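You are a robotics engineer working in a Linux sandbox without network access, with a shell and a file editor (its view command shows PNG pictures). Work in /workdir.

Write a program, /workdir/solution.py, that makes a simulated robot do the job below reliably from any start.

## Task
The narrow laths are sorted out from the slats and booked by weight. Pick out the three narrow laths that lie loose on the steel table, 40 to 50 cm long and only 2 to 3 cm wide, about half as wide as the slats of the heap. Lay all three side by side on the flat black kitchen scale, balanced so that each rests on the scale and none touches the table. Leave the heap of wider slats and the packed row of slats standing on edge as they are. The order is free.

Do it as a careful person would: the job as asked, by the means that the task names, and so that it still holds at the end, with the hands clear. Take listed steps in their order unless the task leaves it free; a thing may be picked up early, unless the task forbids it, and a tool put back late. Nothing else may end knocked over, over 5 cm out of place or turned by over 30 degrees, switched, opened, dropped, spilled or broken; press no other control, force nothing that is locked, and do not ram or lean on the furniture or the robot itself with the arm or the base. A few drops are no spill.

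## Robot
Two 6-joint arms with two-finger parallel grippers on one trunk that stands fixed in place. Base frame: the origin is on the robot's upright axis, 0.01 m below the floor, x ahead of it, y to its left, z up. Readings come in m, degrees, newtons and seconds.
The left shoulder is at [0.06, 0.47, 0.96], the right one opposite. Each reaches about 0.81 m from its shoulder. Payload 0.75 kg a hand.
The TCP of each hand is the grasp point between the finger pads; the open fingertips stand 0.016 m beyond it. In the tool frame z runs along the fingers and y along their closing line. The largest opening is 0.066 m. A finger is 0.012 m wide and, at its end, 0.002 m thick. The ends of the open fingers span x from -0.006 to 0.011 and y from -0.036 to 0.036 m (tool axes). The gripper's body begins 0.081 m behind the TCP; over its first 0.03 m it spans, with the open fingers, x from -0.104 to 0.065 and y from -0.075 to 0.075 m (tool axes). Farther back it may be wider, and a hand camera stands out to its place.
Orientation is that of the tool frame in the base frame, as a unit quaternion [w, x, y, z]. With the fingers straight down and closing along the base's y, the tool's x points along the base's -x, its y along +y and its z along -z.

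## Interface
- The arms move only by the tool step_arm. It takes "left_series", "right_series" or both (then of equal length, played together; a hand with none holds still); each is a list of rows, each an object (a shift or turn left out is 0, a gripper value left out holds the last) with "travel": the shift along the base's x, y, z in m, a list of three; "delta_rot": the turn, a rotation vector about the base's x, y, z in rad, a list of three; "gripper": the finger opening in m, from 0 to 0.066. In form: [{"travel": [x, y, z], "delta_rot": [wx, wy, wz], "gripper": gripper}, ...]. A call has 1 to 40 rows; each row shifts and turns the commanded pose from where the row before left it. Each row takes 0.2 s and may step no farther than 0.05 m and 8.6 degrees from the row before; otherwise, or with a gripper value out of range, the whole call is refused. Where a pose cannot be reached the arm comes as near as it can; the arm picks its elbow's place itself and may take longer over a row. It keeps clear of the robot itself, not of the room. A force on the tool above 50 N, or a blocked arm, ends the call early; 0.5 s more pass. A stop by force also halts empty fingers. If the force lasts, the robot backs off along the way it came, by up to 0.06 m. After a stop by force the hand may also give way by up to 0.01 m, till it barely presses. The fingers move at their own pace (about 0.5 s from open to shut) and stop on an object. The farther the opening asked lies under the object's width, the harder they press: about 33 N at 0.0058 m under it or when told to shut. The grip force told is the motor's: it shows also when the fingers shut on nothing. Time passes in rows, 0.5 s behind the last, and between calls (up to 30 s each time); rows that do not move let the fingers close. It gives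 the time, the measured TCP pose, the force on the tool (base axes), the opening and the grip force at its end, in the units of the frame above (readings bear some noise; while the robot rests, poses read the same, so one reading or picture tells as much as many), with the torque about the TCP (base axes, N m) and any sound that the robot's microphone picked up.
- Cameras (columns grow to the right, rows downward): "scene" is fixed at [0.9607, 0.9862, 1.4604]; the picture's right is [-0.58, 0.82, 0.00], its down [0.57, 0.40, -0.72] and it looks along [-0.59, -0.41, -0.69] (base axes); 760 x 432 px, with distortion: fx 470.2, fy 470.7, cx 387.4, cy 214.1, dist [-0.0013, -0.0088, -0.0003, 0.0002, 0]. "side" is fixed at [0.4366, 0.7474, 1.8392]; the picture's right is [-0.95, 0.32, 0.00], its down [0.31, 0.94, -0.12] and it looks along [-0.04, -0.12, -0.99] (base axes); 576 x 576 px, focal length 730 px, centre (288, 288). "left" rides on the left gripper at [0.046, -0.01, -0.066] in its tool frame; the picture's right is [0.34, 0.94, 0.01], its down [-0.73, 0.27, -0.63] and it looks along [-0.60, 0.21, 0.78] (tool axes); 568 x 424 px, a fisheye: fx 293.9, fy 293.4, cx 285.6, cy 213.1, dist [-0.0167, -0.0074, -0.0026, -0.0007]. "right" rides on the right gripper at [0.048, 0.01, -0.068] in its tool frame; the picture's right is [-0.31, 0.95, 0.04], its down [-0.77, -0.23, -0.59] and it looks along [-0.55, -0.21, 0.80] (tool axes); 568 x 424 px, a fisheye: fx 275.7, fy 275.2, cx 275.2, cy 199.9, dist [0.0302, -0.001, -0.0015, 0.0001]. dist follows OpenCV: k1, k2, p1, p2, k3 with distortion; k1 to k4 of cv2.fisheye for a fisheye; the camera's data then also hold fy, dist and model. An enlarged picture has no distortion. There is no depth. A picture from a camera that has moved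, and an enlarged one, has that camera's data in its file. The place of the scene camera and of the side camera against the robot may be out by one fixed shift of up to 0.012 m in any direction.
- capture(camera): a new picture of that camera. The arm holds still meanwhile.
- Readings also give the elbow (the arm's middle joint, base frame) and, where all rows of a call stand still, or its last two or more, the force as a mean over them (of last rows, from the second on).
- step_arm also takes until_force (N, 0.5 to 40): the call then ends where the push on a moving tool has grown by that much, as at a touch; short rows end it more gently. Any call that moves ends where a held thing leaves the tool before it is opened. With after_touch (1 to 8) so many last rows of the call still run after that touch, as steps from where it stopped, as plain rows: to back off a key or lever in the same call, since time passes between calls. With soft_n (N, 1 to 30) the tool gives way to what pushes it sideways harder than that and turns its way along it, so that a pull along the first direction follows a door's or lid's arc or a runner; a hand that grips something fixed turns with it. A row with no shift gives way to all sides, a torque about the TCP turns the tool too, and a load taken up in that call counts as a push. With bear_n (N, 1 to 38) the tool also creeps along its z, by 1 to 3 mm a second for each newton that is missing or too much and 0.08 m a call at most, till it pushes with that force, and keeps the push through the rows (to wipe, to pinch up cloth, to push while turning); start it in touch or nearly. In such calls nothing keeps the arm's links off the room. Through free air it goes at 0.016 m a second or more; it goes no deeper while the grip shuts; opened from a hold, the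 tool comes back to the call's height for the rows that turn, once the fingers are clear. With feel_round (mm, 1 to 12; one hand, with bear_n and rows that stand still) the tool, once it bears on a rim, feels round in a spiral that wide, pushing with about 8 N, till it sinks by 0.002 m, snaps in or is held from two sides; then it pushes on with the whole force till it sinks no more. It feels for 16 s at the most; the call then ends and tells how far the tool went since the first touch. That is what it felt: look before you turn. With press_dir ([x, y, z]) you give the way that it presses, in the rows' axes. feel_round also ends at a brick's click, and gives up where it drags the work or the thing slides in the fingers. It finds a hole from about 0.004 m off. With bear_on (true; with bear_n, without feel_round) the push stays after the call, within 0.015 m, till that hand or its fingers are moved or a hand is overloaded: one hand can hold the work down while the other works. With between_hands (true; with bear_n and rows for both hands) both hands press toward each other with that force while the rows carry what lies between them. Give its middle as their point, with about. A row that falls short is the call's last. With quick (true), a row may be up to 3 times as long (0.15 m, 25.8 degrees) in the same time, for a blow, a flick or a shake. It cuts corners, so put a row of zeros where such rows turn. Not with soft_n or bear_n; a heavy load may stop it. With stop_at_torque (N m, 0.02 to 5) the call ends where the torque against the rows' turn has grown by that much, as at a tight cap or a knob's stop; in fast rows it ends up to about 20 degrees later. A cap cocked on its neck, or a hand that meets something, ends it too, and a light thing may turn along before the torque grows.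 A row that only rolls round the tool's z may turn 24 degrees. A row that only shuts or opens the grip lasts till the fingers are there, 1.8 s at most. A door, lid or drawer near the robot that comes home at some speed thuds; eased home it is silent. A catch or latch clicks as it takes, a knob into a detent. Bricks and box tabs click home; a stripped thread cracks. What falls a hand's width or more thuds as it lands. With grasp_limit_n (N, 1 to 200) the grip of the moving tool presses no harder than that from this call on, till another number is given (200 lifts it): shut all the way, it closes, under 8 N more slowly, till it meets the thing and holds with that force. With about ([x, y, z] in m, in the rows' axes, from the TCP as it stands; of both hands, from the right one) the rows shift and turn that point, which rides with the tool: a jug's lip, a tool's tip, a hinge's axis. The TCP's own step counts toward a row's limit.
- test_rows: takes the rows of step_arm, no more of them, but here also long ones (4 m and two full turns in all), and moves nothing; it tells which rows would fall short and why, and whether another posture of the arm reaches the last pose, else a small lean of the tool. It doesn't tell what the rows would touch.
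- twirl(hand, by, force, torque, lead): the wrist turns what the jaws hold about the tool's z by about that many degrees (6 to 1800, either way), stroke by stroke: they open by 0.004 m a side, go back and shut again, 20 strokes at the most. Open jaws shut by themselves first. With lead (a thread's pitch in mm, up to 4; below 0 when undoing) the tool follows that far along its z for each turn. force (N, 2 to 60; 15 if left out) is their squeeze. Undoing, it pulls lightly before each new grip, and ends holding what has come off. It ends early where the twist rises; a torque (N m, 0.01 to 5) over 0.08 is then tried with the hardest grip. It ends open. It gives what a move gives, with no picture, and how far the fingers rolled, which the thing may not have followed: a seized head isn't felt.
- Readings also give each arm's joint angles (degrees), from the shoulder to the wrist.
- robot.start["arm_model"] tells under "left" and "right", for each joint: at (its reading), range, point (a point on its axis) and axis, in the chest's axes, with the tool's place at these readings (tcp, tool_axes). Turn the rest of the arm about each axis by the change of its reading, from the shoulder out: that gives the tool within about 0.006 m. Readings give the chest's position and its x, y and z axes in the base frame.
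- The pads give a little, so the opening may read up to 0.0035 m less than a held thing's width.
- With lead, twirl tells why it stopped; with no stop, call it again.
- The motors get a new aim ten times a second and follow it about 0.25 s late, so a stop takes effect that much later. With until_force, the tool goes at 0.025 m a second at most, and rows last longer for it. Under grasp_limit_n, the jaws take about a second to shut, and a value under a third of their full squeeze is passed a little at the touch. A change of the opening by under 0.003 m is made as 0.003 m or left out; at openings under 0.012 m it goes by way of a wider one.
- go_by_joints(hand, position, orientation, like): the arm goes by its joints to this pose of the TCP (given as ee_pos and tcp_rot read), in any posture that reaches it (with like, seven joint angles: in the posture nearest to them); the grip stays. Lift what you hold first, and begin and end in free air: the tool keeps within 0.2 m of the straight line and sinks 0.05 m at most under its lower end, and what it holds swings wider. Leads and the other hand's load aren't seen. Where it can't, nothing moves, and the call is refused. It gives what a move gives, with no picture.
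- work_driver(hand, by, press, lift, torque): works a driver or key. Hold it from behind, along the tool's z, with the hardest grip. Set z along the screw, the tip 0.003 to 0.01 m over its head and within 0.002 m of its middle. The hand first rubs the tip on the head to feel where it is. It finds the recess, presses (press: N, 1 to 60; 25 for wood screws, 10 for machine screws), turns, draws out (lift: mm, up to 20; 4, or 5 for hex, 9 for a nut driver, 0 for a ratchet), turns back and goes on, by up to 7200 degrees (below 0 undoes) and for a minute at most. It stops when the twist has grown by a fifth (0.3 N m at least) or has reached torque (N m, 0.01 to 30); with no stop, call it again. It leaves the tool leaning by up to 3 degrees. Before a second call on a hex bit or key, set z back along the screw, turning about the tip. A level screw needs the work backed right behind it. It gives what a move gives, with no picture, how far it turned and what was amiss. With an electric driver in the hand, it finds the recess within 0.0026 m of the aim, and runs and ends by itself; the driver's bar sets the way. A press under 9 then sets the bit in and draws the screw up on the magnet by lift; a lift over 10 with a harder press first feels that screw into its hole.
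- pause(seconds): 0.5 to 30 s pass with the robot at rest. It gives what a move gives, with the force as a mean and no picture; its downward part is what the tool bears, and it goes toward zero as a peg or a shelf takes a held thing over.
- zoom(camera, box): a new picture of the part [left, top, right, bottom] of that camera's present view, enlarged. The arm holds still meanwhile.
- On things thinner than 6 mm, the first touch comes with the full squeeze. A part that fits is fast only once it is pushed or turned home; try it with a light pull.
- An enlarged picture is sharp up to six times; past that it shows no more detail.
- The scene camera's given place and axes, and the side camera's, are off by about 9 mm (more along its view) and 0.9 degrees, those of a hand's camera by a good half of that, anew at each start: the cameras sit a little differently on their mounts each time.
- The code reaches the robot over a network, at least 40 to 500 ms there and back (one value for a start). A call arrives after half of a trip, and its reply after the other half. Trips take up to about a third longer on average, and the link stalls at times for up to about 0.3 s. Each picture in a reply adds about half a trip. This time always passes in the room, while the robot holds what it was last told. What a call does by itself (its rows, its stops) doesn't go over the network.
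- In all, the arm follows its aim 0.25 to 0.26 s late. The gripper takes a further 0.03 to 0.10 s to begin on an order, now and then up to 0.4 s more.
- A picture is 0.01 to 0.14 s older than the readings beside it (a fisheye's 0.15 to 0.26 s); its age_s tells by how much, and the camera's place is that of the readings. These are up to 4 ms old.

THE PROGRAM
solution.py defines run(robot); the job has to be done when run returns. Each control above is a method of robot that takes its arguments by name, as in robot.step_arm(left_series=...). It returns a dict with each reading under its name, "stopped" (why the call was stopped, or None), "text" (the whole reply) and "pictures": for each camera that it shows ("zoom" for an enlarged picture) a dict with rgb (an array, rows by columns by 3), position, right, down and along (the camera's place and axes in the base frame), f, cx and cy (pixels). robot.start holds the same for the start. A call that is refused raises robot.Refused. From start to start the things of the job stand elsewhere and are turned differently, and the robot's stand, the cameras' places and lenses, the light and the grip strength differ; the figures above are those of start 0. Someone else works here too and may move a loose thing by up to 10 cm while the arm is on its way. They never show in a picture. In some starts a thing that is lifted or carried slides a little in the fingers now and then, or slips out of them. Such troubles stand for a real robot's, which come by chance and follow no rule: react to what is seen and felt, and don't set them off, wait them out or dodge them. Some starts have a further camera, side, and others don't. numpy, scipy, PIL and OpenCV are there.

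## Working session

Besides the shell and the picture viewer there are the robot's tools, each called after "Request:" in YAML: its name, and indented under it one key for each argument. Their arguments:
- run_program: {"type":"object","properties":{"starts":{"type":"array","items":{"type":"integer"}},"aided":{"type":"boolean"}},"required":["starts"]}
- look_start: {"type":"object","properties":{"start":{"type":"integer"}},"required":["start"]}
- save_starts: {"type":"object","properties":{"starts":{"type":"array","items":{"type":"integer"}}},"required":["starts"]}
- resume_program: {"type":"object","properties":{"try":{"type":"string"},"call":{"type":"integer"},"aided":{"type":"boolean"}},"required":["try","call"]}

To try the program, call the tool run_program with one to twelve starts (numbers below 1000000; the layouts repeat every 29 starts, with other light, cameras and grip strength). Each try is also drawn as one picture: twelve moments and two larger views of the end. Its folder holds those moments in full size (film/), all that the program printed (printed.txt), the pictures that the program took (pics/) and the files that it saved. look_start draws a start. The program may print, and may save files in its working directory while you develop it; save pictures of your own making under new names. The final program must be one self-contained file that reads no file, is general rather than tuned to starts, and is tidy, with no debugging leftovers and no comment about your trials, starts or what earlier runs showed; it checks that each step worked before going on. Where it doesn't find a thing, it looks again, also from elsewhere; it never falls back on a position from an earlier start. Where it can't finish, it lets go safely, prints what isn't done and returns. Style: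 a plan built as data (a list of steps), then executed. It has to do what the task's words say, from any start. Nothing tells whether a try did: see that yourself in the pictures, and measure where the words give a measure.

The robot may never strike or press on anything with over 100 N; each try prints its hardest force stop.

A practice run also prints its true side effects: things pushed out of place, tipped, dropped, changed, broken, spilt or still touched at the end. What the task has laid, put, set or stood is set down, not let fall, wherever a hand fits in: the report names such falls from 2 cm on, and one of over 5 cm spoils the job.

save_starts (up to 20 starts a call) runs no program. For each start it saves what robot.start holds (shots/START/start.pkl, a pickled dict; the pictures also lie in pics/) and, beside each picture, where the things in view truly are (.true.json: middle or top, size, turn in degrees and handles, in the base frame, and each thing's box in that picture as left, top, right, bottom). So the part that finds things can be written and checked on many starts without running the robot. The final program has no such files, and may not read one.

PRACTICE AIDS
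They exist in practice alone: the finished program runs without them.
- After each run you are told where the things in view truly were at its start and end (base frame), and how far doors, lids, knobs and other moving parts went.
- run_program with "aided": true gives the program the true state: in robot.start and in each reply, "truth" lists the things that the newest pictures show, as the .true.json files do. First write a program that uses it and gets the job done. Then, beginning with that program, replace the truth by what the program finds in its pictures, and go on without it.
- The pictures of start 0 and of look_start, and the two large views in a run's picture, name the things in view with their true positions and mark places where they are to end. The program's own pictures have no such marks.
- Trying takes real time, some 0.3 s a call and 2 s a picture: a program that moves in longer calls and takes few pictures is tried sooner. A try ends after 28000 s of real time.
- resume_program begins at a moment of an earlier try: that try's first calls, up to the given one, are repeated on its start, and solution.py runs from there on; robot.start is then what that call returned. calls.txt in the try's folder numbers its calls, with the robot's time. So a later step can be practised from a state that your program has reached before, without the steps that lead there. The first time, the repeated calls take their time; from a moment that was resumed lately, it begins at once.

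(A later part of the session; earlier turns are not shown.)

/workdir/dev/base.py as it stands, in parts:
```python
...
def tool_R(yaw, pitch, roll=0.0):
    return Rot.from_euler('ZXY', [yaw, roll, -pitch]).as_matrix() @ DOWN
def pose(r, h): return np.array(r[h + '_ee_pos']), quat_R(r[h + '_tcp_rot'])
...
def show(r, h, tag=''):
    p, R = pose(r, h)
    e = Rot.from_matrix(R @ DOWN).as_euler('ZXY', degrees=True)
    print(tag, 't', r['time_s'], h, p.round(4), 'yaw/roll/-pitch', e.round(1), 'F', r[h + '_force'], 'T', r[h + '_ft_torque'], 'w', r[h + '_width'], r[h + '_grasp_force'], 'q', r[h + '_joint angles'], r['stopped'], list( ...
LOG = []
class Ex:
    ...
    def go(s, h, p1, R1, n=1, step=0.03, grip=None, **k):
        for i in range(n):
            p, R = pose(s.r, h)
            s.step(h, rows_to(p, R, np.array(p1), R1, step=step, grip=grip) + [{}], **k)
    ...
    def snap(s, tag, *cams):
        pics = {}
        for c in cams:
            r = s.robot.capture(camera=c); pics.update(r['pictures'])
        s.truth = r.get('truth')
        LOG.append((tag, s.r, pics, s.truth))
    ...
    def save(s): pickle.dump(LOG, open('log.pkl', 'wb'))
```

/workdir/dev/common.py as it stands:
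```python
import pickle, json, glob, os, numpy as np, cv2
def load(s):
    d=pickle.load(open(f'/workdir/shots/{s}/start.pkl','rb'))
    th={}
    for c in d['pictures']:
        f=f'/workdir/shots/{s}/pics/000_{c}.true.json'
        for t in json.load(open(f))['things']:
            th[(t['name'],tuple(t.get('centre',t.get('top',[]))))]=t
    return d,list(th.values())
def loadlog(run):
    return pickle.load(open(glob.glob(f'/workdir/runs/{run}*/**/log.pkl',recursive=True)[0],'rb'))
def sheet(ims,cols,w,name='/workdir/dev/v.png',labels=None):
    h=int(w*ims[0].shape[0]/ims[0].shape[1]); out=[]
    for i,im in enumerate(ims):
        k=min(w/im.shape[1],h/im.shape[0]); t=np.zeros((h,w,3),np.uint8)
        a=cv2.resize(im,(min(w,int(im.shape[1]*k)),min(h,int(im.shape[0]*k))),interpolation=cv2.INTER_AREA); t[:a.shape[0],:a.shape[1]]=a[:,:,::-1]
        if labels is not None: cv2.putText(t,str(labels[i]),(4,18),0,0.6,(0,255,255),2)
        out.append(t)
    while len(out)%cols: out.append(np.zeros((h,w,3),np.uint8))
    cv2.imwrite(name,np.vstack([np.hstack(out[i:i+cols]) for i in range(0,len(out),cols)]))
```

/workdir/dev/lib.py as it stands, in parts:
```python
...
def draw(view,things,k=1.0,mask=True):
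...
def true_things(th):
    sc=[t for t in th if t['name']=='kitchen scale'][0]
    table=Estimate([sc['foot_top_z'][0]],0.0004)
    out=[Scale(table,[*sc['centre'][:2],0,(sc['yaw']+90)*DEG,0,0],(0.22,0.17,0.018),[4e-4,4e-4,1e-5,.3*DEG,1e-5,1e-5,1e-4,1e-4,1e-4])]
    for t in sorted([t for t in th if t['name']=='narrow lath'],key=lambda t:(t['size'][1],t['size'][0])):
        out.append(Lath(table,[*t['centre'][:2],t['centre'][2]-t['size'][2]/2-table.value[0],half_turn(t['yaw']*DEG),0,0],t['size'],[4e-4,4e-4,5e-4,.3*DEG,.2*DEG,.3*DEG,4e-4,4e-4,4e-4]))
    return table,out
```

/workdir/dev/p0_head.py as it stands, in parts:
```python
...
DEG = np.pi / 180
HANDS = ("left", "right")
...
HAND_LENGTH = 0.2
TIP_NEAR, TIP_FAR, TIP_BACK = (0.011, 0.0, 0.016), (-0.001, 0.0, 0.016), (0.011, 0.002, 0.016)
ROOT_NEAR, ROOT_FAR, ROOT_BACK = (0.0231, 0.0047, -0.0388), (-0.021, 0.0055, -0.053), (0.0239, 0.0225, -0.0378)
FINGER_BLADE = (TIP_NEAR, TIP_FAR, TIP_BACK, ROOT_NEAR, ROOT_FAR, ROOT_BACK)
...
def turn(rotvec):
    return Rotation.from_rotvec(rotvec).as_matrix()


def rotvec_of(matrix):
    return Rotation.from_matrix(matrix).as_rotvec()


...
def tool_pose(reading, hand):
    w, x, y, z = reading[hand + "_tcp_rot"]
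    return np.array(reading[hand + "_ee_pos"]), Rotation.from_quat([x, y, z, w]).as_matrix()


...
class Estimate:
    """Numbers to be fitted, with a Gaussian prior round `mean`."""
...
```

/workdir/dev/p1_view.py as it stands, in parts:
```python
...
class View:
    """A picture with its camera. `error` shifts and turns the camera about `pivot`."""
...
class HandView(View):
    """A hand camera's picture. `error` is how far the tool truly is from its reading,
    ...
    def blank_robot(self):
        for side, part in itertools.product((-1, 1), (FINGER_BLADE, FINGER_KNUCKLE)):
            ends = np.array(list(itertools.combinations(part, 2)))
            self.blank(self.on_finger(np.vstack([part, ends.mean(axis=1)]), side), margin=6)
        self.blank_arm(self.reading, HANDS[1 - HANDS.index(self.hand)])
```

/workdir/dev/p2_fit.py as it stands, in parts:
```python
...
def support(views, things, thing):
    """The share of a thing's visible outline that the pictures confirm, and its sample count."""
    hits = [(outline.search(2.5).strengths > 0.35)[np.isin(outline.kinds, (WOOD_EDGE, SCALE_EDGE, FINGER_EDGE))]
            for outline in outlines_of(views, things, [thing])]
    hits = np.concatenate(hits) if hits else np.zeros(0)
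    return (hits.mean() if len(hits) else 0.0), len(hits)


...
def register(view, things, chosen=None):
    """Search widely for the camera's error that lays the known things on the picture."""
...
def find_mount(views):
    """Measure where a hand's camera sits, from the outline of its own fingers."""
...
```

View /workdir/dev/v.png

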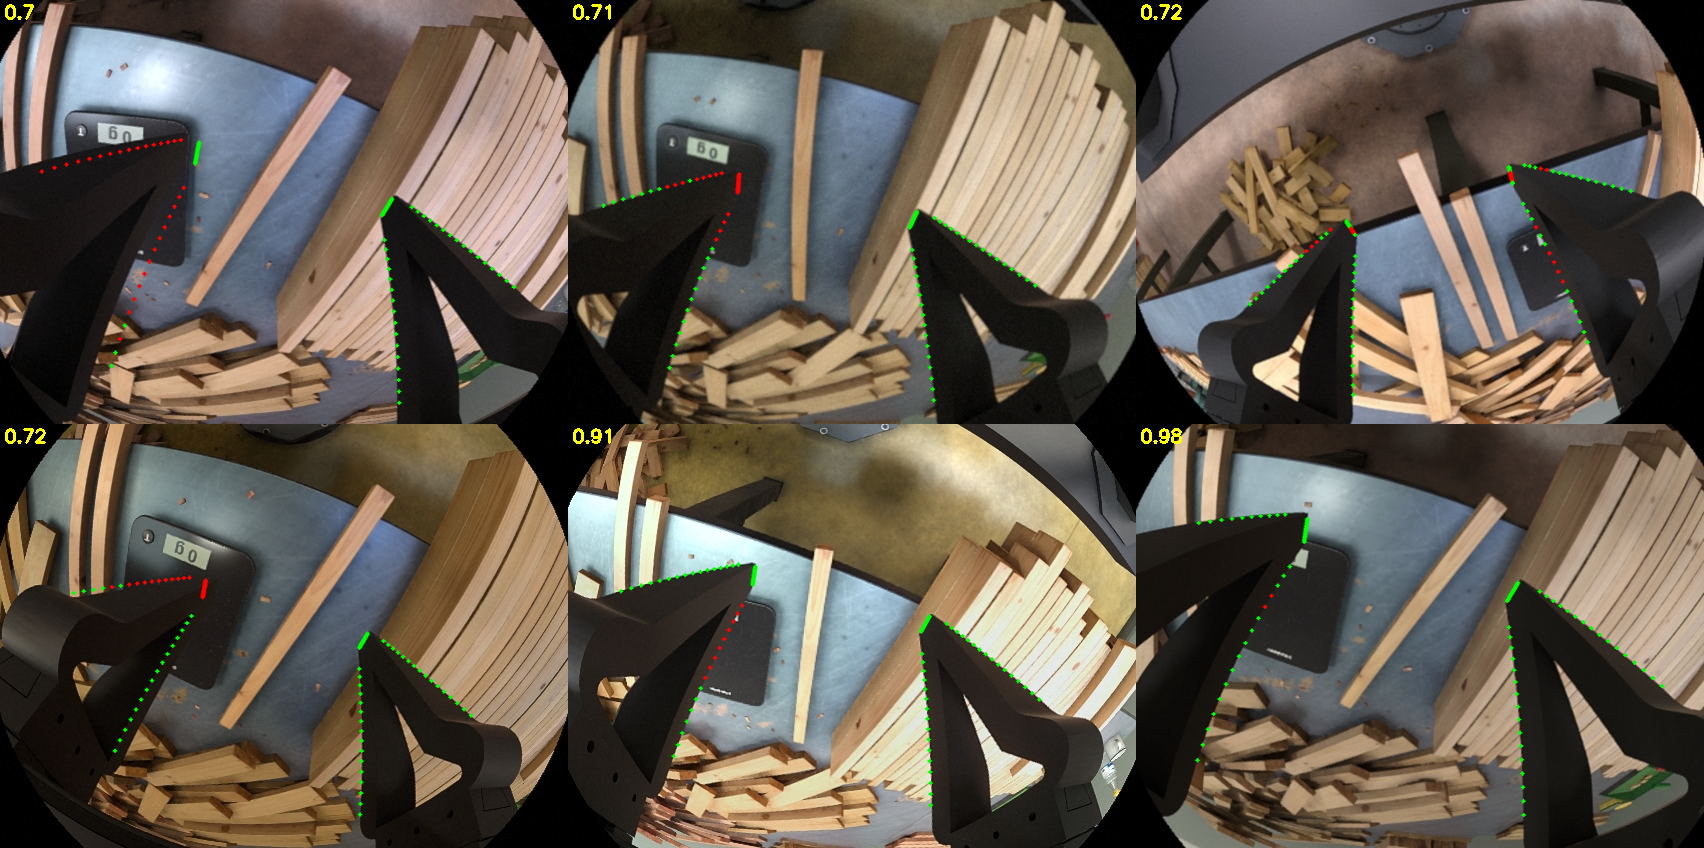

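```bash
cd /workdir/dev && sed -i 's/(-0.001, 0.0, 0.016), (0.011, 0.002, 0.016)/(0.001, 0.0, 0.016), (0.011, 0.0016, 0.016)/; s/(-0.021, 0.0055, -0.053), (0.0239, 0.0225, -0.0378)/(-0.0215, 0.0055, -0.053), (0.0226, 0.0225, -0.0378)/' p0_head.py && cat > t3.py <<'E'
from lib import *
L=loadlog('004')
mounts={h:Estimate(np.zeros(3),0.005) for h in HANDS}
V=[]
for i,(tag,r,pics,tr) in enumerate(L):
    for h in HANDS:
        if h in pics and tag in('start','view','hover','low','down'):
            V.append((i,tag,HandView(pics[h],r,h,Estimate(np.zeros(6),[.012]*3+[3*DEG]*3),mounts[h]),tr))
for h in HANDS:
    find_mount([v for i,t,v,_ in V if v.hand==h and t in('start','view')]); print(h,mounts[h].value)
ims=[];lb=[]
for i,tag,v,tr in V:
    try: table,things=true_things(tr)
    except IndexError: continue
    fs=support([v],[Fingers],Fingers)[0]
    v.blank_robot(); t=time.time()
    register(v,things); fit([v],things,[v.error]+things)
    print(i,tag,v.hand,(v.error.value[:3]*1000).round(1),(v.error.value[3:]/DEG).round(1),[('%.2f/%d'%support([v],things,t)) for t in things],'%.2f'%fs,'%.2fs'%(time.time()-t))
    if i in(2,3,6,9,10,37): ims.append(draw(v,things));lb.append(i)
sheet(ims,3,568,labels=lb)
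E
python3 t3.py
```

```text
left [ 0.0084 -0.0011 -0.0071]
right [-0.0004  0.0048  0.0041]
0 start left [-3.4  1.   0.3] [-2.   0.9  3.8] ['1.00/32', '1.00/53', '1.00/9', '0.88/26'] 0.81 0.14s
0 start right [-0.3 -7.3 -0.1] [2.1 4.6 1.8] ['0.83/6', '1.00/19', '0.94/54', '0.97/69'] 0.84 0.12s
1 view left [-3.1  2.6 -0.1] [-1.9  0.6  3.4] ['0.97/33', '1.00/57', '0.67/9', '0.84/25'] 0.92 0.13s
2 view left [ 0.5 -1.   1.6] [-1.7  0.6  3.9] ['1.00/25', '1.00/74', '0.96/28', '0.89/18'] 0.92 0.12s
3 view left [-2.3  1.2  0.1] [-2.8  0.8  4. ] ['1.00/51', '1.00/68', '1.00/35', '1.00/24'] 0.90 0.15s
4 view right [  0.9 -14.1  -3.7] [2.2 4.  4.1] ['1.00/18', '1.00/14', '1.00/57', '0.99/71'] 0.88 0.13s
5 view right [ 2.1 -4.5  7.3] [3.7 4.1 2.1] ['1.00/11', '0.93/14', '0.96/23', '0.99/76'] 0.98 0.09s
6 view right [ 0.6 -8.8 -1.3] [1.3 4.5 0.9] ['0.96/26', '0.96/24', '0.97/73', '0.99/89'] 0.93 0.13s
9 hover right [  2.4 -15.2  -3.2] [ 0.3  4.2 -0.3] ['0.93/27', '1.00/8', '1.00/84', '0.99/91'] 0.94 0.13s
10 low right [ -0.5 -15.6  -3.1] [ 0.   4.2 -0.6] ['0.83/12', '0.00/0', '0.99/70', '0.99/92'] 0.98 0.11s
11 down right [  1.9 -14.6  -2.6] [-0.5  4.2 -1.2] ['1.00/14', '0.00/0', '0.99/69', '0.99/86'] 0.98 0.11s
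16 hover right [  6.9 -17.9  -0.7] [-0.3  3.5 -1.3] ['0.85/20', '1.00/10', '1.00/41', '1.00/47'] 0.99 0.11s
17 low right [  5.7 -18.4  -1.4] [-0.9  3.4 -1.5] ['1.00/8', '0.00/0', '0.97/29', '0.92/53'] 0.98 0.10s
18 down right [  6.  -18.8  -1.2] [-0.9  3.3 -1.8] ['1.00/9', '0.00/0', '0.98/44', '0.91/68'] 0.98 0.09s
23 hover right [  1.6 -18.9  -2.1] [-0.1  3.  -2.5] ['1.00/18', '1.00/6', '1.00/26', '1.00/39'] 0.97 0.09s
24 low right [  3.7 -20.2  -1.3] [-0.2  2.8 -2.8] ['1.00/11', '0.00/0', '1.00/22', '1.00/40'] 0.97 0.08s
25 down right [  3.6 -21.1  -1. ] [-0.4  2.5 -2.7] ['1.00/11', '0.00/0', '1.00/20', '1.00/39'] 0.97 0.08s
30 hover right [ 1.5 -7.8  1.2] [-0.   3.3 -1.3] ['0.00/0', '0.00/0', '0.94/35', '0.99/98'] 0.91 0.09s
31 low right [  2.3 -10.    1.3] [-0.3  3.1 -1.7] ['0.00/0', '0.00/0', '0.96/26', '0.89/95'] 0.50 0.08s
32 down right [  3.2 -11.9   1. ] [-0.4  3.  -1.9] ['0.00/0', '0.00/0', '1.00/16', '0.93/76'] 0.71 0.08s
37 hover left [3.  2.2 2. ] [-3.1  0.5  4.5] ['1.00/17', '1.00/87', '0.00/0', '0.00/0'] 0.99 0.07s
38 low left [6.6 2.7 1.5] [-2.4  0.5  4.6] ['1.00/17', '1.00/90', '0.00/0', '0.00/0'] 0.97 0.07s
39 down left [-3.5  1.1  3.9] [-1.4  0.6  4.7] ['0.11/9', '1.00/91', '0.00/0', '0.00/0'] 0.97 0.07s
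```

View /workdir/dev/v.png

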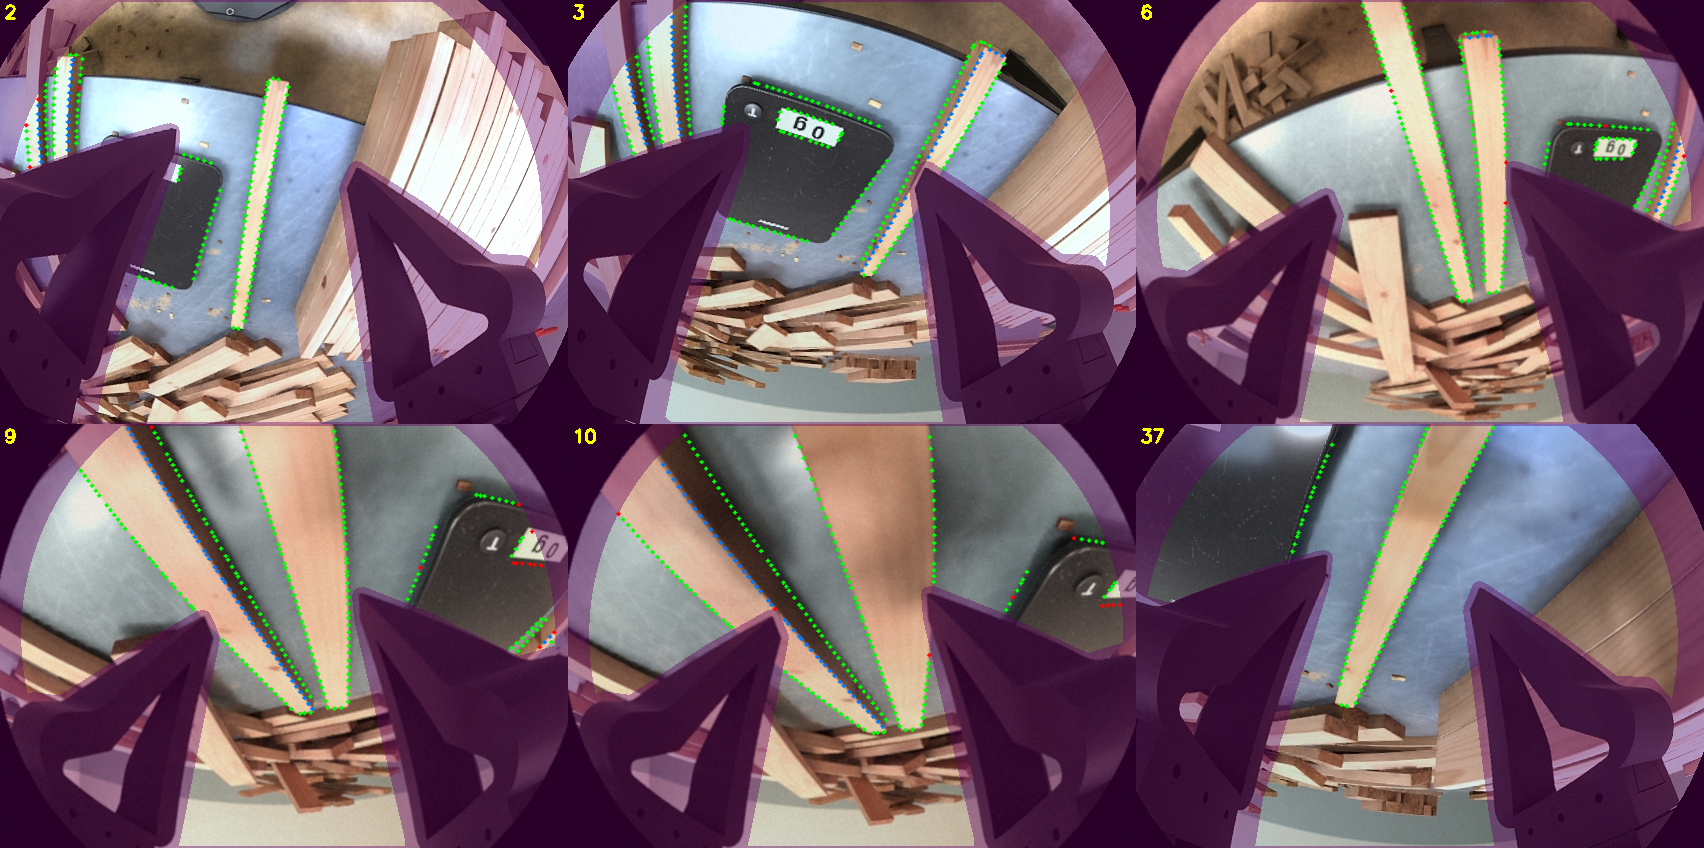

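```bash
cd /workdir && cat dev/base.py > solution.py; cat >> solution.py <<'E'

MOVES = []
class Ex2(Ex):
    def step(s, h, rows, **k):
        before = s.r
        Ex.step(s, h, rows, **k)
        MOVES.append((h, rows, {k: v for k, v in s.r.items() if k not in ('truth', 'pictures')}))
        if s.r['stopped']: print('STOP', s.r['stopped'])
def run(robot):
    e = Ex2(robot)
    rad = np.radians
    rng = np.random.default_rng(1)
    S = {'left': np.array([0.06, 0.47, 0.96]), 'right': np.array([0.06, -0.47, 0.96])}
    def reach(h, p, R): return np.linalg.norm(p - 0.2 * R[:, 2] - S[h])
    tr = robot.start['truth']
    sc = [t for t in tr if t['name'] == 'kitchen scale'][0]
    z0 = sc['foot_top_z'][0]
    syaw = rad(sc['yaw'] + 90); A = Rot.from_euler('Z', syaw).as_matrix(); c = np.array(sc['centre'])
    park = {'left': [0.30, 0.47, 1.14], 'right': [0.30, -0.47, 1.14]}
    try:
        for h in S:
            p, R = pose(e.r, h); e.go(h, [p[0], p[1] + 0.3 * (S[h][1] - p[1]) * (abs(p[1]) < 0.2), 1.08], R); e.go(h, park[h], tool_R(0, 0))
        e.snap('clear', 'side', 'scene')
        for h, sg in (('left', 1), ('right', -1)):
            for across in (0.07, -0.075):
                for roll in range(0, 26, 5):
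                    B = A @ Rot.from_euler('X', -sg * rad(roll)).as_matrix()
                    p = c + A @ [0, across, 0] + B @ [-0.28, -sg * 0.05, 0.28]; R = B @ tool_R(0, rad(-5))
                    if reach(h, p, R) < 0.55:
                        e.go(h, p, R); show(e.r, h, 'view'); e.snap('view', h); break
            goals = [(np.array(t['centre']), rad((t['yaw'] + 90) % 180 - 90)) for t in tr if t['name'] == 'narrow lath'] + [(c + [0, 0, 0.02], syaw)]
            first = True
            for g, yaw in goals:
                for d, th, ph in ((0.02, 8, 0), (0.10, 30, 12)):
                    R = tool_R(yaw, rad(th), -sg * rad(ph)); p = g - d * np.array([np.cos(yaw), np.sin(yaw), 0]) + [0, 0, 0.075]
                    if reach(h, p + [0, 0, 0.06], R) > 0.575: continue
                    e.go(h, p + [0, 0, 0.06], R, grip=float(rng.uniform(0.036, 0.066))); e.go(h, p + [0, 0, 0.03], R); e.go(h, p, R); show(e.r, h, 'hover'); e.snap('hover', h)
                    if first:
                        for k in range(8):
                            e.step(h, [{'travel': (rng.normal(size=3) * [0.005, 0.005, 0] + [0, 0, [0.01, 0.02, 0.02, 0.02, -0.01, -0.02, -0.02, -0.01][k]]).tolist(), 'delta_rot': (rng.normal(size=3) * 0.02).tolist()}, {}])
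                        first = False
            p, R = pose(e.r, h)
            if p[2] < 1: e.go(h, p + [0, 0, 0.15] - 0.2 * (p - S[h]) * [1, 1, 0], R)
            e.go(h, park[h], tool_R(0, 0))
        for cam in ('side', 'scene'):
            k = robot.start['pictures'][cam]; d = c - k['position']; half = 0.14 * k['f'] / (d @ k['along'])
            u = k['cx'] + k['f'] * (d @ k['right']) / (d @ k['along']); v = k['cy'] + k['f'] * (d @ k['down']) / (d @ k['along'])
            z = robot.zoom(camera=cam, box=[int(u - half), int(v - half), int(u + half), int(v + half)])
            LOG.append(('zoom' + cam, e.r, z['pictures'], tr))
    finally:
        e.save(); pickle.dump(MOVES, open('moves.pkl', 'wb'))
        print('.' * 3000)
E
sed -i "s/print('.' \* 3000)/print(' ' * 3000)/" solution.py
```

```text
(no output)
```

Request:
run_program:
  starts: [0,1,12,19,26]
  aided: true

```text
start 0: the program ran to its end; ended at 64 s after 55 calls; force stops 0; side effects: none; picture: runs/005_start0/film.png
truly, at the start (base frame, m): narrow lath middle [0.298, 0.81, 0.801], turned 47.0 degrees; kitchen scale middle [0.445, 0.724, 0.798], turned -41.0 degrees; narrow lath middle [0.52, 0.636, 0.801], turned 49.0 degrees; narrow lath middle [0.558, 0.575, 0.798], turned 51.0 degrees; wood crumb middle [0.268, 0.619, 0.791], turned 10.0 degrees; kitchen scale tare button middle [0.43, 0.623, 0.809], slid to -0.0 (shut 0.0, open 0.002); wood splinter middle [0.281, 0.711, 0.791], turned -65.0 degrees; stacked slat middle [0.169, 0.825, 0.868], turned 51.0 degrees; stacked slat middle [0.139, 0.819, 0.869], turned 51.0 degrees
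truly, at the end (base frame, m): narrow lath middle [0.298, 0.81, 0.801], turned 47.0 degrees; kitchen scale middle [0.445, 0.724, 0.798], turned -41.0 degrees; narrow lath middle [0.52, 0.636, 0.801], turned 49.0 degrees; narrow lath middle [0.558, 0.575, 0.798], turned 51.0 degrees; wood crumb middle [0.268, 0.619, 0.791], turned 10.0 degrees; wood crumb middle [0.404, 0.595, 0.791], turned 3.0 degrees; kitchen scale tare button middle [0.43, 0.623, 0.809], slid to -0.0 (shut 0.0, open 0.002); wood splinter middle [0.281, 0.711, 0.791], turned -65.0 degrees
truly, parts that move: kitchen scale tare button slides from 0 (shut) to 2 (open) mm: -0 at the start, -0 to -0 on the way, -0 at the end

start 1: the program ran to its end; ended at 92 s after 62 calls; force stops 0; side effects: none; picture: runs/005_start1/film.png
truly, at the start (base frame, m): narrow lath middle [0.562, 0.292, 0.782], turned -10.0 degrees; kitchen scale middle [0.585, 0.144, 0.781], turned -94.0 degrees; narrow lath middle [0.536, 0.01, 0.783], turned 0.0 degrees; narrow lath middle [0.536, -0.051, 0.78], turned -1.0 degrees; short wooden slat middle [0.406, 0.81, 0.898], turned 11.0 degrees; short wide slat middle [0.422, 0.757, 0.885], turned 11.0 degrees; stacked slat middle [0.489, 0.764, 0.849], turned -1.0 degrees; stacked slat middle [0.495, 0.783, 0.849], turned -1.0 degrees; stacked slat middle [0.498, 0.706, 0.849], turned -1.0 degrees; stacked slat middle [0.5, 0.686, 0.849], turned -1.0 degrees; stacked slat middle [0.493, 0.666, 0.849], turned -1.0 degrees; stacked slat middle [0.514, 0.724, 0.85], turned -1.0 degrees; stacked slat middle [0.519, 0.744, 0.85], turned -1.0 degrees; stacked slat middle [0.515, 0.803, 0.849], turned -1.0 degrees; stacked slat middle [0.486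, 0.88, 0.85], turned -1.0 degrees; stacked slat middle [0.506, 0.841, 0.85], turned -1.0 degrees
truly, at the end (base frame, m): narrow lath middle [0.562, 0.292, 0.782], turned -10.0 degrees; kitchen scale middle [0.585, 0.144, 0.781], turned -94.0 degrees; narrow lath middle [0.536, 0.01, 0.783], turned 0.0 degrees; narrow lath middle [0.536, -0.051, 0.78], turned -1.0 degrees; stacked slat middle [0.461, 0.47, 0.85], turned -1.0 degrees; stacked slat middle [0.475, 0.43, 0.851], turned -1.0 degrees; stacked slat middle [0.474, 0.509, 0.85], turned -1.0 degrees; stacked slat middle [0.48, 0.449, 0.85], turned -1.0 degrees; stacked slat middle [0.489, 0.489, 0.85], turned -1.0 degrees; stacked slat middle [0.484, 0.529, 0.85], turned -1.0 degrees; stacked slat middle [0.487, 0.548, 0.85], turned -1.0 degrees; stacked slat middle [0.499, 0.41, 0.85], turned -1.0 degrees; stacked slat middle [0.484, 0.568, 0.85], turned -1.0 degrees; stacked slat middle [0.509, 0.606, 0.85], turned -1.0 degrees; stacked slat middle [0.521, 0.586, 0.849], turned -1.0 degrees; stacked slat middle [0.479, 0.469, 0.798], turned -1.0 degrees
truly, parts that move: kitchen scale tare button slides from 0 (shut) to 2 (open) mm: -0 at the start, -0 to -0 on the way, -0 at the end

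start 12: the program ran to its end; ended at 100 s after 58 calls; force stops 0; side effects: none; picture: runs/005_start12/film.png
truly, at the start (base frame, m): narrow lath middle [0.568, 0.125, 0.79], turned 10.0 degrees; kitchen scale middle [0.57, -0.036, 0.788], turned -89.0 degrees; narrow lath middle [0.558, -0.164, 0.791], turned -4.0 degrees; narrow lath middle [0.53, -0.226, 0.788], turned -1.0 degrees; stacked slat middle [0.464, 0.255, 0.859], turned -1.0 degrees; stacked slat middle [0.488, 0.235, 0.857], turned -1.0 degrees; stacked slat middle [0.468, 0.274, 0.858], turned -1.0 degrees; kitchen scale tare button middle [0.485, -0.093, 0.798], slid to -0.0 (shut 0.0, open 0.002); stacked slat middle [0.449, 0.294, 0.857], turned -1.0 degrees; stacked slat middle [0.49, 0.235, 0.805], turned -1.0 degrees; stacked slat middle [0.477, 0.314, 0.858], turned -1.0 degrees; stacked slat middle [0.462, 0.334, 0.858], turned -1.0 degrees; stacked slat middle [0.487, 0.274, 0.805], turned -1.0 degrees; wood splinter middle [0.556, 0.076, 0.781], turned -46.0 degrees; stacked slat middle [0.467, 0.294, 0.805], turned -1.0 degrees; stacked slat middle [0.472, 0.353, 0.858], turned -1.0 degrees
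truly, at the end (base frame, m): narrow lath middle [0.568, 0.125, 0.79], turned 10.0 degrees; kitchen scale middle [0.57, -0.036, 0.788], turned -89.0 degrees; narrow lath middle [0.558, -0.164, 0.791], turned -4.0 degrees; narrow lath middle [0.53, -0.226, 0.788], turned -1.0 degrees; short wide slat middle [0.407, 0.581, 0.893], turned 12.0 degrees; stacked slat middle [0.479, 0.491, 0.857], turned -1.0 degrees; stacked slat middle [0.471, 0.393, 0.858], turned -1.0 degrees; stacked slat middle [0.485, 0.511, 0.857], turned -1.0 degrees; stacked slat middle [0.483, 0.531, 0.857], turned -1.0 degrees; stacked slat middle [0.494, 0.451, 0.857], turned -1.0 degrees; stacked slat middle [0.474, 0.373, 0.858], turned -1.0 degrees; stacked slat middle [0.496, 0.431, 0.858], turned -1.0 degrees; stacked slat middle [0.472, 0.353, 0.858], turned -1.0 degrees; stacked slat middle [0.509, 0.471, 0.857], turned -1.0 degrees; stacked slat middle [0.462, 0.334, 0.858], turned -1.0 degrees; stacked slat middle [0.5, 0.549, 0.857], turned -1.0 degrees
truly, parts that move: kitchen scale tare button slides from 0 (shut) to 2 (open) mm: -0 at the start, -0 to -0 on the way, -0 at the end

start 19: the program ran to its end; ended at 66 s after 51 calls; force stops 0; side effects: none; picture: runs/005_start19/film.png
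truly, at the start (base frame, m): narrow lath middle [0.65, -0.359, 0.8], turned -51.0 degrees; kitchen scale middle [0.573, -0.486, 0.798], turned -127.0 degrees; narrow lath middle [0.484, -0.574, 0.801], turned -44.0 degrees; narrow lath middle [0.414, -0.608, 0.798], turned 141.0 degrees; kitchen scale tare button middle [0.471, -0.479, 0.808], slid to -0.0 (shut 0.0, open 0.002); wood crumb middle [0.443, -0.432, 0.791], turned -56.0 degrees; wood crumb middle [0.457, -0.33, 0.791], turned -129.0 degrees; wood splinter middle [0.552, -0.339, 0.791], turned -115.0 degrees; stacked slat middle [0.668, -0.208, 0.867], turned -38.0 degrees; stacked slat middle [0.661, -0.178, 0.869], turned -38.0 degrees; stacked slat middle [0.67, -0.21, 0.815], turned -38.0 degrees; stacked slat middle [0.676, -0.166, 0.868], turned -38.0 degrees; stacked slat middle [0.674, -0.138, 0.867], turned -38.0 degrees; stacked slat middle [0.687, -0.199, 0.815], turned -38.0 degrees; wood splinter middle [0.703, -0.588, 0.791], turned -84.0 degrees; wooden slat middle [0.368, -0.785, 0.809], turned -19.0 degrees
truly, at the end (base frame, m): narrow lath middle [0.65, -0.359, 0.8], turned -51.0 degrees; kitchen scale middle [0.573, -0.486, 0.798], turned -127.0 degrees; narrow lath middle [0.484, -0.574, 0.801], turned -44.0 degrees; narrow lath middle [0.414, -0.608, 0.798], turned 141.0 degrees; kitchen scale tare button middle [0.471, -0.479, 0.808], slid to -0.0 (shut 0.0, open 0.002); wood crumb middle [0.443, -0.432, 0.791], turned -56.0 degrees; wood crumb middle [0.457, -0.33, 0.791], turned -129.0 degrees
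truly, parts that move: kitchen scale tare button slides from 0 (shut) to 2 (open) mm: -0 at the start, -0 to -0 on the way, -0 at the end

start 26: the program ran to its end; ended at 57 s after 44 calls; force stops 0; side effects: none; picture: runs/005_start26/film.png
truly, at the start (base frame, m): narrow lath middle [0.585, 0.21, 0.793], turned 21.0 degrees; kitchen scale middle [0.627, 0.043, 0.792], turned -81.0 degrees; narrow lath middle [0.629, -0.078, 0.794], turned 7.0 degrees; narrow lath middle [0.605, -0.141, 0.791], turned 7.0 degrees; short wooden slat middle [0.353, 0.693, 0.91], turned 20.0 degrees; short wide slat middle [0.376, 0.643, 0.897], turned 20.0 degrees; stacked slat middle [0.423, 0.774, 0.861], turned 7.0 degrees; stacked slat middle [0.439, 0.756, 0.861], turned 7.0 degrees; stacked slat middle [0.448, 0.738, 0.861], turned 7.0 degrees; stacked slat middle [0.445, 0.679, 0.861], turned 7.0 degrees; stacked slat middle [0.432, 0.795, 0.861], turned 7.0 degrees; stacked slat middle [0.441, 0.659, 0.861], turned 7.0 degrees; stacked slat middle [0.463, 0.721, 0.861], turned 7.0 degrees; stacked slat middle [0.462, 0.701, 0.861], turned 7.0 degrees; stacked slat middle [0.429, 0.814, 0.861], turned 7.0 degrees; stacked slat middle [0.474, 0.644, 0.861], turned 7.0 degrees
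truly, at the end (base frame, m): narrow lath middle [0.585, 0.21, 0.793], turned 21.0 degrees; kitchen scale middle [0.627, 0.043, 0.792], turned -81.0 degrees; narrow lath middle [0.629, -0.078, 0.794], turned 7.0 degrees; narrow lath middle [0.605, -0.141, 0.791], turned 7.0 degrees; short wide slat middle [0.376, 0.643, 0.897], turned 20.0 degrees; stacked slat middle [0.464, 0.464, 0.861], turned 7.0 degrees; short wooden slat middle [0.353, 0.693, 0.91], turned 20.0 degrees; stacked slat middle [0.47, 0.445, 0.862], turned 7.0 degrees; stacked slat middle [0.463, 0.405, 0.861], turned 7.0 degrees; stacked slat middle [0.47, 0.425, 0.861], turned 7.0 degrees; stacked slat middle [0.456, 0.364, 0.861], turned 7.0 degrees; stacked slat middle [0.46, 0.563, 0.861], turned 7.0 degrees; stacked slat middle [0.484, 0.506, 0.861], turned 7.0 degrees; stacked slat middle [0.479, 0.525, 0.861], turned 7.0 degrees; stacked slat middle [0.481, 0.387, 0.861], turned 7.0 degrees; stacked slat middle [0.499, 0.488, 0.86], turned 7.0 degrees
truly, parts that move: kitchen scale tare button slides from 0 (shut) to 2 (open) mm: -0 at the start, -0 to -0 on the way, -0 at the end
```

```bash
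cd /workdir/dev && cat > p4_kin.py <<'E'

# ---------------------------------------------------------------- the arms

class Chain:
    """An arm's kinematics, from the robot's own model of it."""

    def __init__(self, start, hand):
        model = start["arm_model"][hand]
        self.hand = hand
        self.joints = [i for i, axis in enumerate(model["axis"]) if np.any(axis)]
        chest = np.array(start["chest position"])
        self.home = np.radians(model["at"])[self.joints]
        self.limits = np.radians(model["range"])[self.joints]
        self.points = np.array(model["point"])[self.joints] + chest
        self.hinges = np.array(model["axis"])[self.joints]
        self.tcp, self.axes = tool_pose(start, hand)

    def angles(self, reading):
        return np.radians(reading[self.hand + "_joint angles"])[self.joints]

    def forward(self, angles):
        """The TCP, the tool's axes and the Jacobian (shift, then turn)."""
        rotation, shift, points, hinges = np.eye(3), np.zeros(3), [], []
        for point, hinge, own in zip(self.points, self.hinges, turn(self.hinges * (angles - self.home)[:, None])):
            points.append(rotation @ point + shift)
            hinges.append(rotation @ hinge)
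            rotation = rotation @ own
            shift = points[-1] - rotation @ point
        tcp = rotation @ self.tcp + shift
        return tcp, rotation @ self.axes, np.hstack([np.cross(hinges, tcp - points), hinges]).T

    def inverse(self, tcp, axes, angles):
        for _ in range(12):
            here, facing, jacobian = self.forward(angles)
            miss = np.concatenate([tcp - here, rotvec_of(axes @ facing.T)])
            if np.abs(miss).max() < 2e-5:
                break
            step = np.linalg.solve(jacobian.T @ jacobian + 1e-4 * np.eye(6), jacobian.T @ miss)
            angles = angles + step * min(1, 0.3 / np.abs(step).max())
        return angles

E
cat > t4.py <<'E'
from lib import *
np.set_printoptions(precision=2)
allS=[];allT=[]
for s in (0,1,12,19,26):
    L=loadlog(f'005_start{s}/'); M=pickle.load(open(f'/workdir/runs/005_start{s}/moves.pkl','rb')); st=L[0][1]
    for h in HANDS:
        ch=Chain(st,h); p,R=tool_pose(st,h); qprev=ch.angles(st); rec=[]
        for hh,rows,r in M:
            if hh!=h: continue
            for row in rows:
                p=p+row.get('travel',[0,0,0]); R=turn(row.get('delta_rot',[0,0,0]))@R
            q=ch.angles(r); pm,Rm,J=ch.forward(q); qc=ch.inverse(p,R,q); pr,Rr=tool_pose(r,h)
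            tau=J.T@np.r_[r[h+'_force'],r[h+'_ft_torque']]
            rec.append(np.r_[(qc-q)/DEG,tau,(q-qprev)/DEG,np.linalg.norm(pm-pr)*1000]); qprev=q
        rec=np.array(rec)
        if s==1 and h=='left':
            for x in rec[2:18]: print('slack',x[:6],'tau',x[6:12],'dq',x[12:18].round(1),x[18:])
        if len(rec)>10:
            out=[]
            for j in range(6):
                c=np.polyfit(rec[:,6+j],rec[:,j],1); out.append((c[0],c[1],np.std(rec[:,j]-np.polyval(c,rec[:,6+j])),rec[:,6+j].min(),rec[:,6+j].max()))
            o=np.array(out).T; print(s,h,'deg/Nm',o[0],'off',o[1],'res',o[2],'\n      min',o[3],'max',o[4],'fk',rec[:,18].max().round(1))
E
sed -i "s#runs/{run}\*/\*\*/log.pkl',recursive=True#runs/{run}*log.pkl')+glob.glob(f'/workdir/runs/{run}*/log.pkl'#; s#pickle.load(open(glob.glob(\(.*\))\[0\]#pickle.load(open((glob.glob(\1))[0]#" common.py; grep -n "log.pkl" common.py; python3 t4.py
```

```text
11:    return pickle.load(open((glob.glob(f'/workdir/runs/{run}*log.pkl')+glob.glob(f'/workdir/runs/{run}*/log.pkl'))[0],'rb'))
0 left deg/Nm [-0.14 -0.3  -0.09 -1.26  0.09 -2.  ] off [-0.1  -0.25 -0.29  0.27  0.01 -0.32] res [0.22 0.7  0.27 0.58 0.33 0.66] 
      min [-0.65 -3.   -5.15 -0.44 -3.09 -0.09] max [1.13 3.75 6.25 0.47 3.74 0.09] fk 0.9
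slack [-0.22 -0.21  0.54  1.19 -1.4  -0.14] tau [-0.24  0.96  4.96 -0.35  3.39 -0.02] dq [ 46.8  25.  -11.2   3.3 -10.6  43.1] [0.71]
slack [-0.36 -0.43  0.74  1.53 -1.71 -0.58] tau [ 0.39  1.6   5.54 -0.46  4.06 -0.04] dq [  5.5  10.2 -13.1   7.8  -4.8   5.7] [0.33]
slack [-0.36  0.68 -1.22  0.66 -0.1  -0.56] tau [0.46 1.7  5.9  0.3  4.1  0.09] dq [-33.1  12.8   7.8  -9.8 -23.9 -39.7] [0.67]
slack [-0.26  0.45 -0.21  1.05 -0.08 -0.75] tau [-0.16 -3.15 -2.74  0.01 -0.54  0.03] dq [ 0.   2.6  1.  -2.  -4.9  1.1] [0.77]
slack [-0.27  0.75 -0.51  1.06  0.11 -1.03] tau [ 0.63 -2.92 -2.73  0.05 -0.64 -0.02] dq [ 0.1  1.8  3.5  0.3 -4.8  0.3] [0.41]
slack [-0.33  0.65 -1.4   1.17  0.53 -1.23] tau [-0.57  1.84  5.71  0.05  3.32  0.06] dq [ 0.   0.4 -1.8 -0.9  2.8 -0.2] [0.21]
slack [-0.36 -0.02 -1.25  1.08  0.43 -0.73] tau [ 0.38  2.46  5.14  0.11  2.69 -0.02] dq [-0.4  0.  -3.1  0.5  4.3 -2. ] [0.31]
slack [-0.24 -1.46 -1.22  1.    0.44 -0.54] tau [-0.25  3.53  2.08 -0.15 -0.08 -0.02] dq [ 0.2  0.  -1.5  0.   2.6 -0.8] [0.42]
slack [-0.03 -1.68 -1.09  0.6   0.25 -0.5 ] tau [ 0.01  4.1   2.56  0.2  -0.07  0.06] dq [ 0.1  0.  -3.8 -0.3  5.6 -2.8] [0.31]
slack [-0.11 -1.97  0.15  0.56 -0.47  0.04] tau [ 0.22 -0.83 -6.07  0.02 -4.21 -0.02] dq [ 0.7 -0.7  2.4 -0.4 -1.5  2.7] [0.54]
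slack [-0.22 -1.05 -0.09  0.68 -0.17 -0.34] tau [-0.02 -0.99 -4.45 -0.07 -2.77 -0.02] dq [ 0.7  0.   2.6 -0.6 -2.6  0.6] [0.58]
slack [-0.37 -1.86 -0.1   1.12 -0.22 -0.83] tau [ 0.26 -0.28 -5.7  -0.11 -3.86 -0.04] dq [ 0.  -0.1  5.7  0.6 -6.   0.1] [0.46]
slack [-0.18 -1.82 -0.11  0.77 -0.13 -0.29] tau [-0.19 -0.06 -5.46 -0.1  -3.66  0.02] dq [ 0.2 -0.3  2.6 -0.1 -2.9  0.8] [0.66]
slack [-0.49 -1.23  0.2   2.53 -0.45 -2.6 ] tau [-0.34  0.81 -3.39  0.13 -1.76  0.05] dq [ -2.4 -28.   33.9  14.7 -34.   -5.9] [0.79]
slack [-0.6   0.79  0.09  4.46 -0.34 -4.69] tau [-0.36 -2.1  -1.99  0.13 -0.43  0.08] dq [-0.4  1.9  3.4  4.8 -6.3 -5.7] [0.66]
slack [-0.54  0.86 -0.03  4.31  0.01 -4.59] tau [ 0.3  -2.78 -3.08  0.1  -0.72 -0.06] dq [ -0.1   6.2   1.4   9.8  -5.6 -10.2] [0.34]
1 left deg/Nm [-0.08 -0.14 -0.06 -0.07 -0.02 -0.47] off [-0.33 -0.61  0.06  1.32 -0.64 -1.08] res [0.2  0.85 0.69 1.03 0.81 1.21] 
      min [-2.9  -3.87 -6.07 -0.46 -4.21 -0.06] max [1.9  4.1  6.77 0.33 5.05 0.09] fk 0.9
1 right deg/Nm [ 0.02 -0.2  -0.09 -0.34  0.03  1.27] off [ 0.06 -0.01 -1.29  0.08  0.76 -0.16] res [0.31 0.89 1.   0.47 0.66 0.33] 
      min [-1.94 -3.9  -5.44 -0.75 -4.27 -0.13] max [1.84 4.91 6.49 0.67 4.85 0.09] fk 0.9
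12 left deg/Nm [ 0.15 -0.24 -0.06 -0.21 -0.02  3.07] off [ 0.1   0.17 -0.87 -0.09  0.47  0.04] res [0.33 0.66 0.98 0.46 0.77 0.24] 
      min [-0.95 -3.52 -4.84 -0.58 -3.48 -0.05] max [1.07 5.3  6.06 0.64 4.27 0.09] fk 0.7
12 right deg/Nm [-0.18 -0.1  -0.12 -0.71  0.08 -1.14] off [ 0.03  0.33 -1.12  0.    0.46 -0.02] res [0.19 1.02 0.8  0.41 0.49 0.47] 
      min [-1.69 -3.51 -5.94 -0.44 -5.82 -0.08] max [1.02 4.05 6.52 0.61 4.95 0.1 ] fk 0.8
19 right deg/Nm [-0.07 -0.35 -0.09  0.08  0.1   2.08] off [-0.05 -0.4   0.1   0.48 -0.38 -0.21] res [0.3  0.96 0.45 0.42 0.41 0.44] 
      min [-2.45 -3.29 -4.86 -0.59 -3.9  -0.09] max [2.48 3.65 5.19 0.69 3.69 0.09] fk 0.8
26 left deg/Nm [-0.12 -0.25 -0.1   0.19  0.05  2.67] off [-0.29 -0.84  0.58  0.78 -1.35 -0.46] res [0.24 0.57 0.31 0.38 0.72 0.28] 
      min [-0.6  -3.45 -4.19 -0.61 -2.98 -0.06] max [0.63 4.85 6.1  0.64 4.13 0.1 ] fk 1.1
26 right deg/Nm [-0.05 -0.19 -0.14  0.07  0.06  1.24] off [ 0.05 -0.18 -0.59 -0.13  0.38  0.12] res [0.2  0.98 0.71 0.36 0.55 0.34] 
      min [-1.94 -3.95 -4.94 -0.61 -3.   -0.08] max [1.1  3.92 6.32 0.41 4.25 0.1 ] fk 1.1
```

```bash
cd /workdir/dev && cat > t5.py <<'E'
from lib import *
ims=[]
for s in (0,12,19):
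    L=loadlog(f'005_start{s}/')
    for tag,r,pics,tr in L:
        if tag=='zoomscene' or (tag=='zoomside' and s==0):
            v=View(pics['zoom'],Estimate(np.zeros(6),[.012]*3+[1*DEG]*3)); table,things=true_things(tr)
            register(v,things); fit([v],things,[v.error],(12,8,5,3,2)); im=draw(v,things,mask=False); w=im.shape[1];h=im.shape[0]
            ims.append(im[:,max(0,(w-int(h*1.3))//2):][:,:int(h*1.3)])
sheet(ims[1:]+ims[:1],2,700)
E
python3 t5.py
```

```text
(no output)
```

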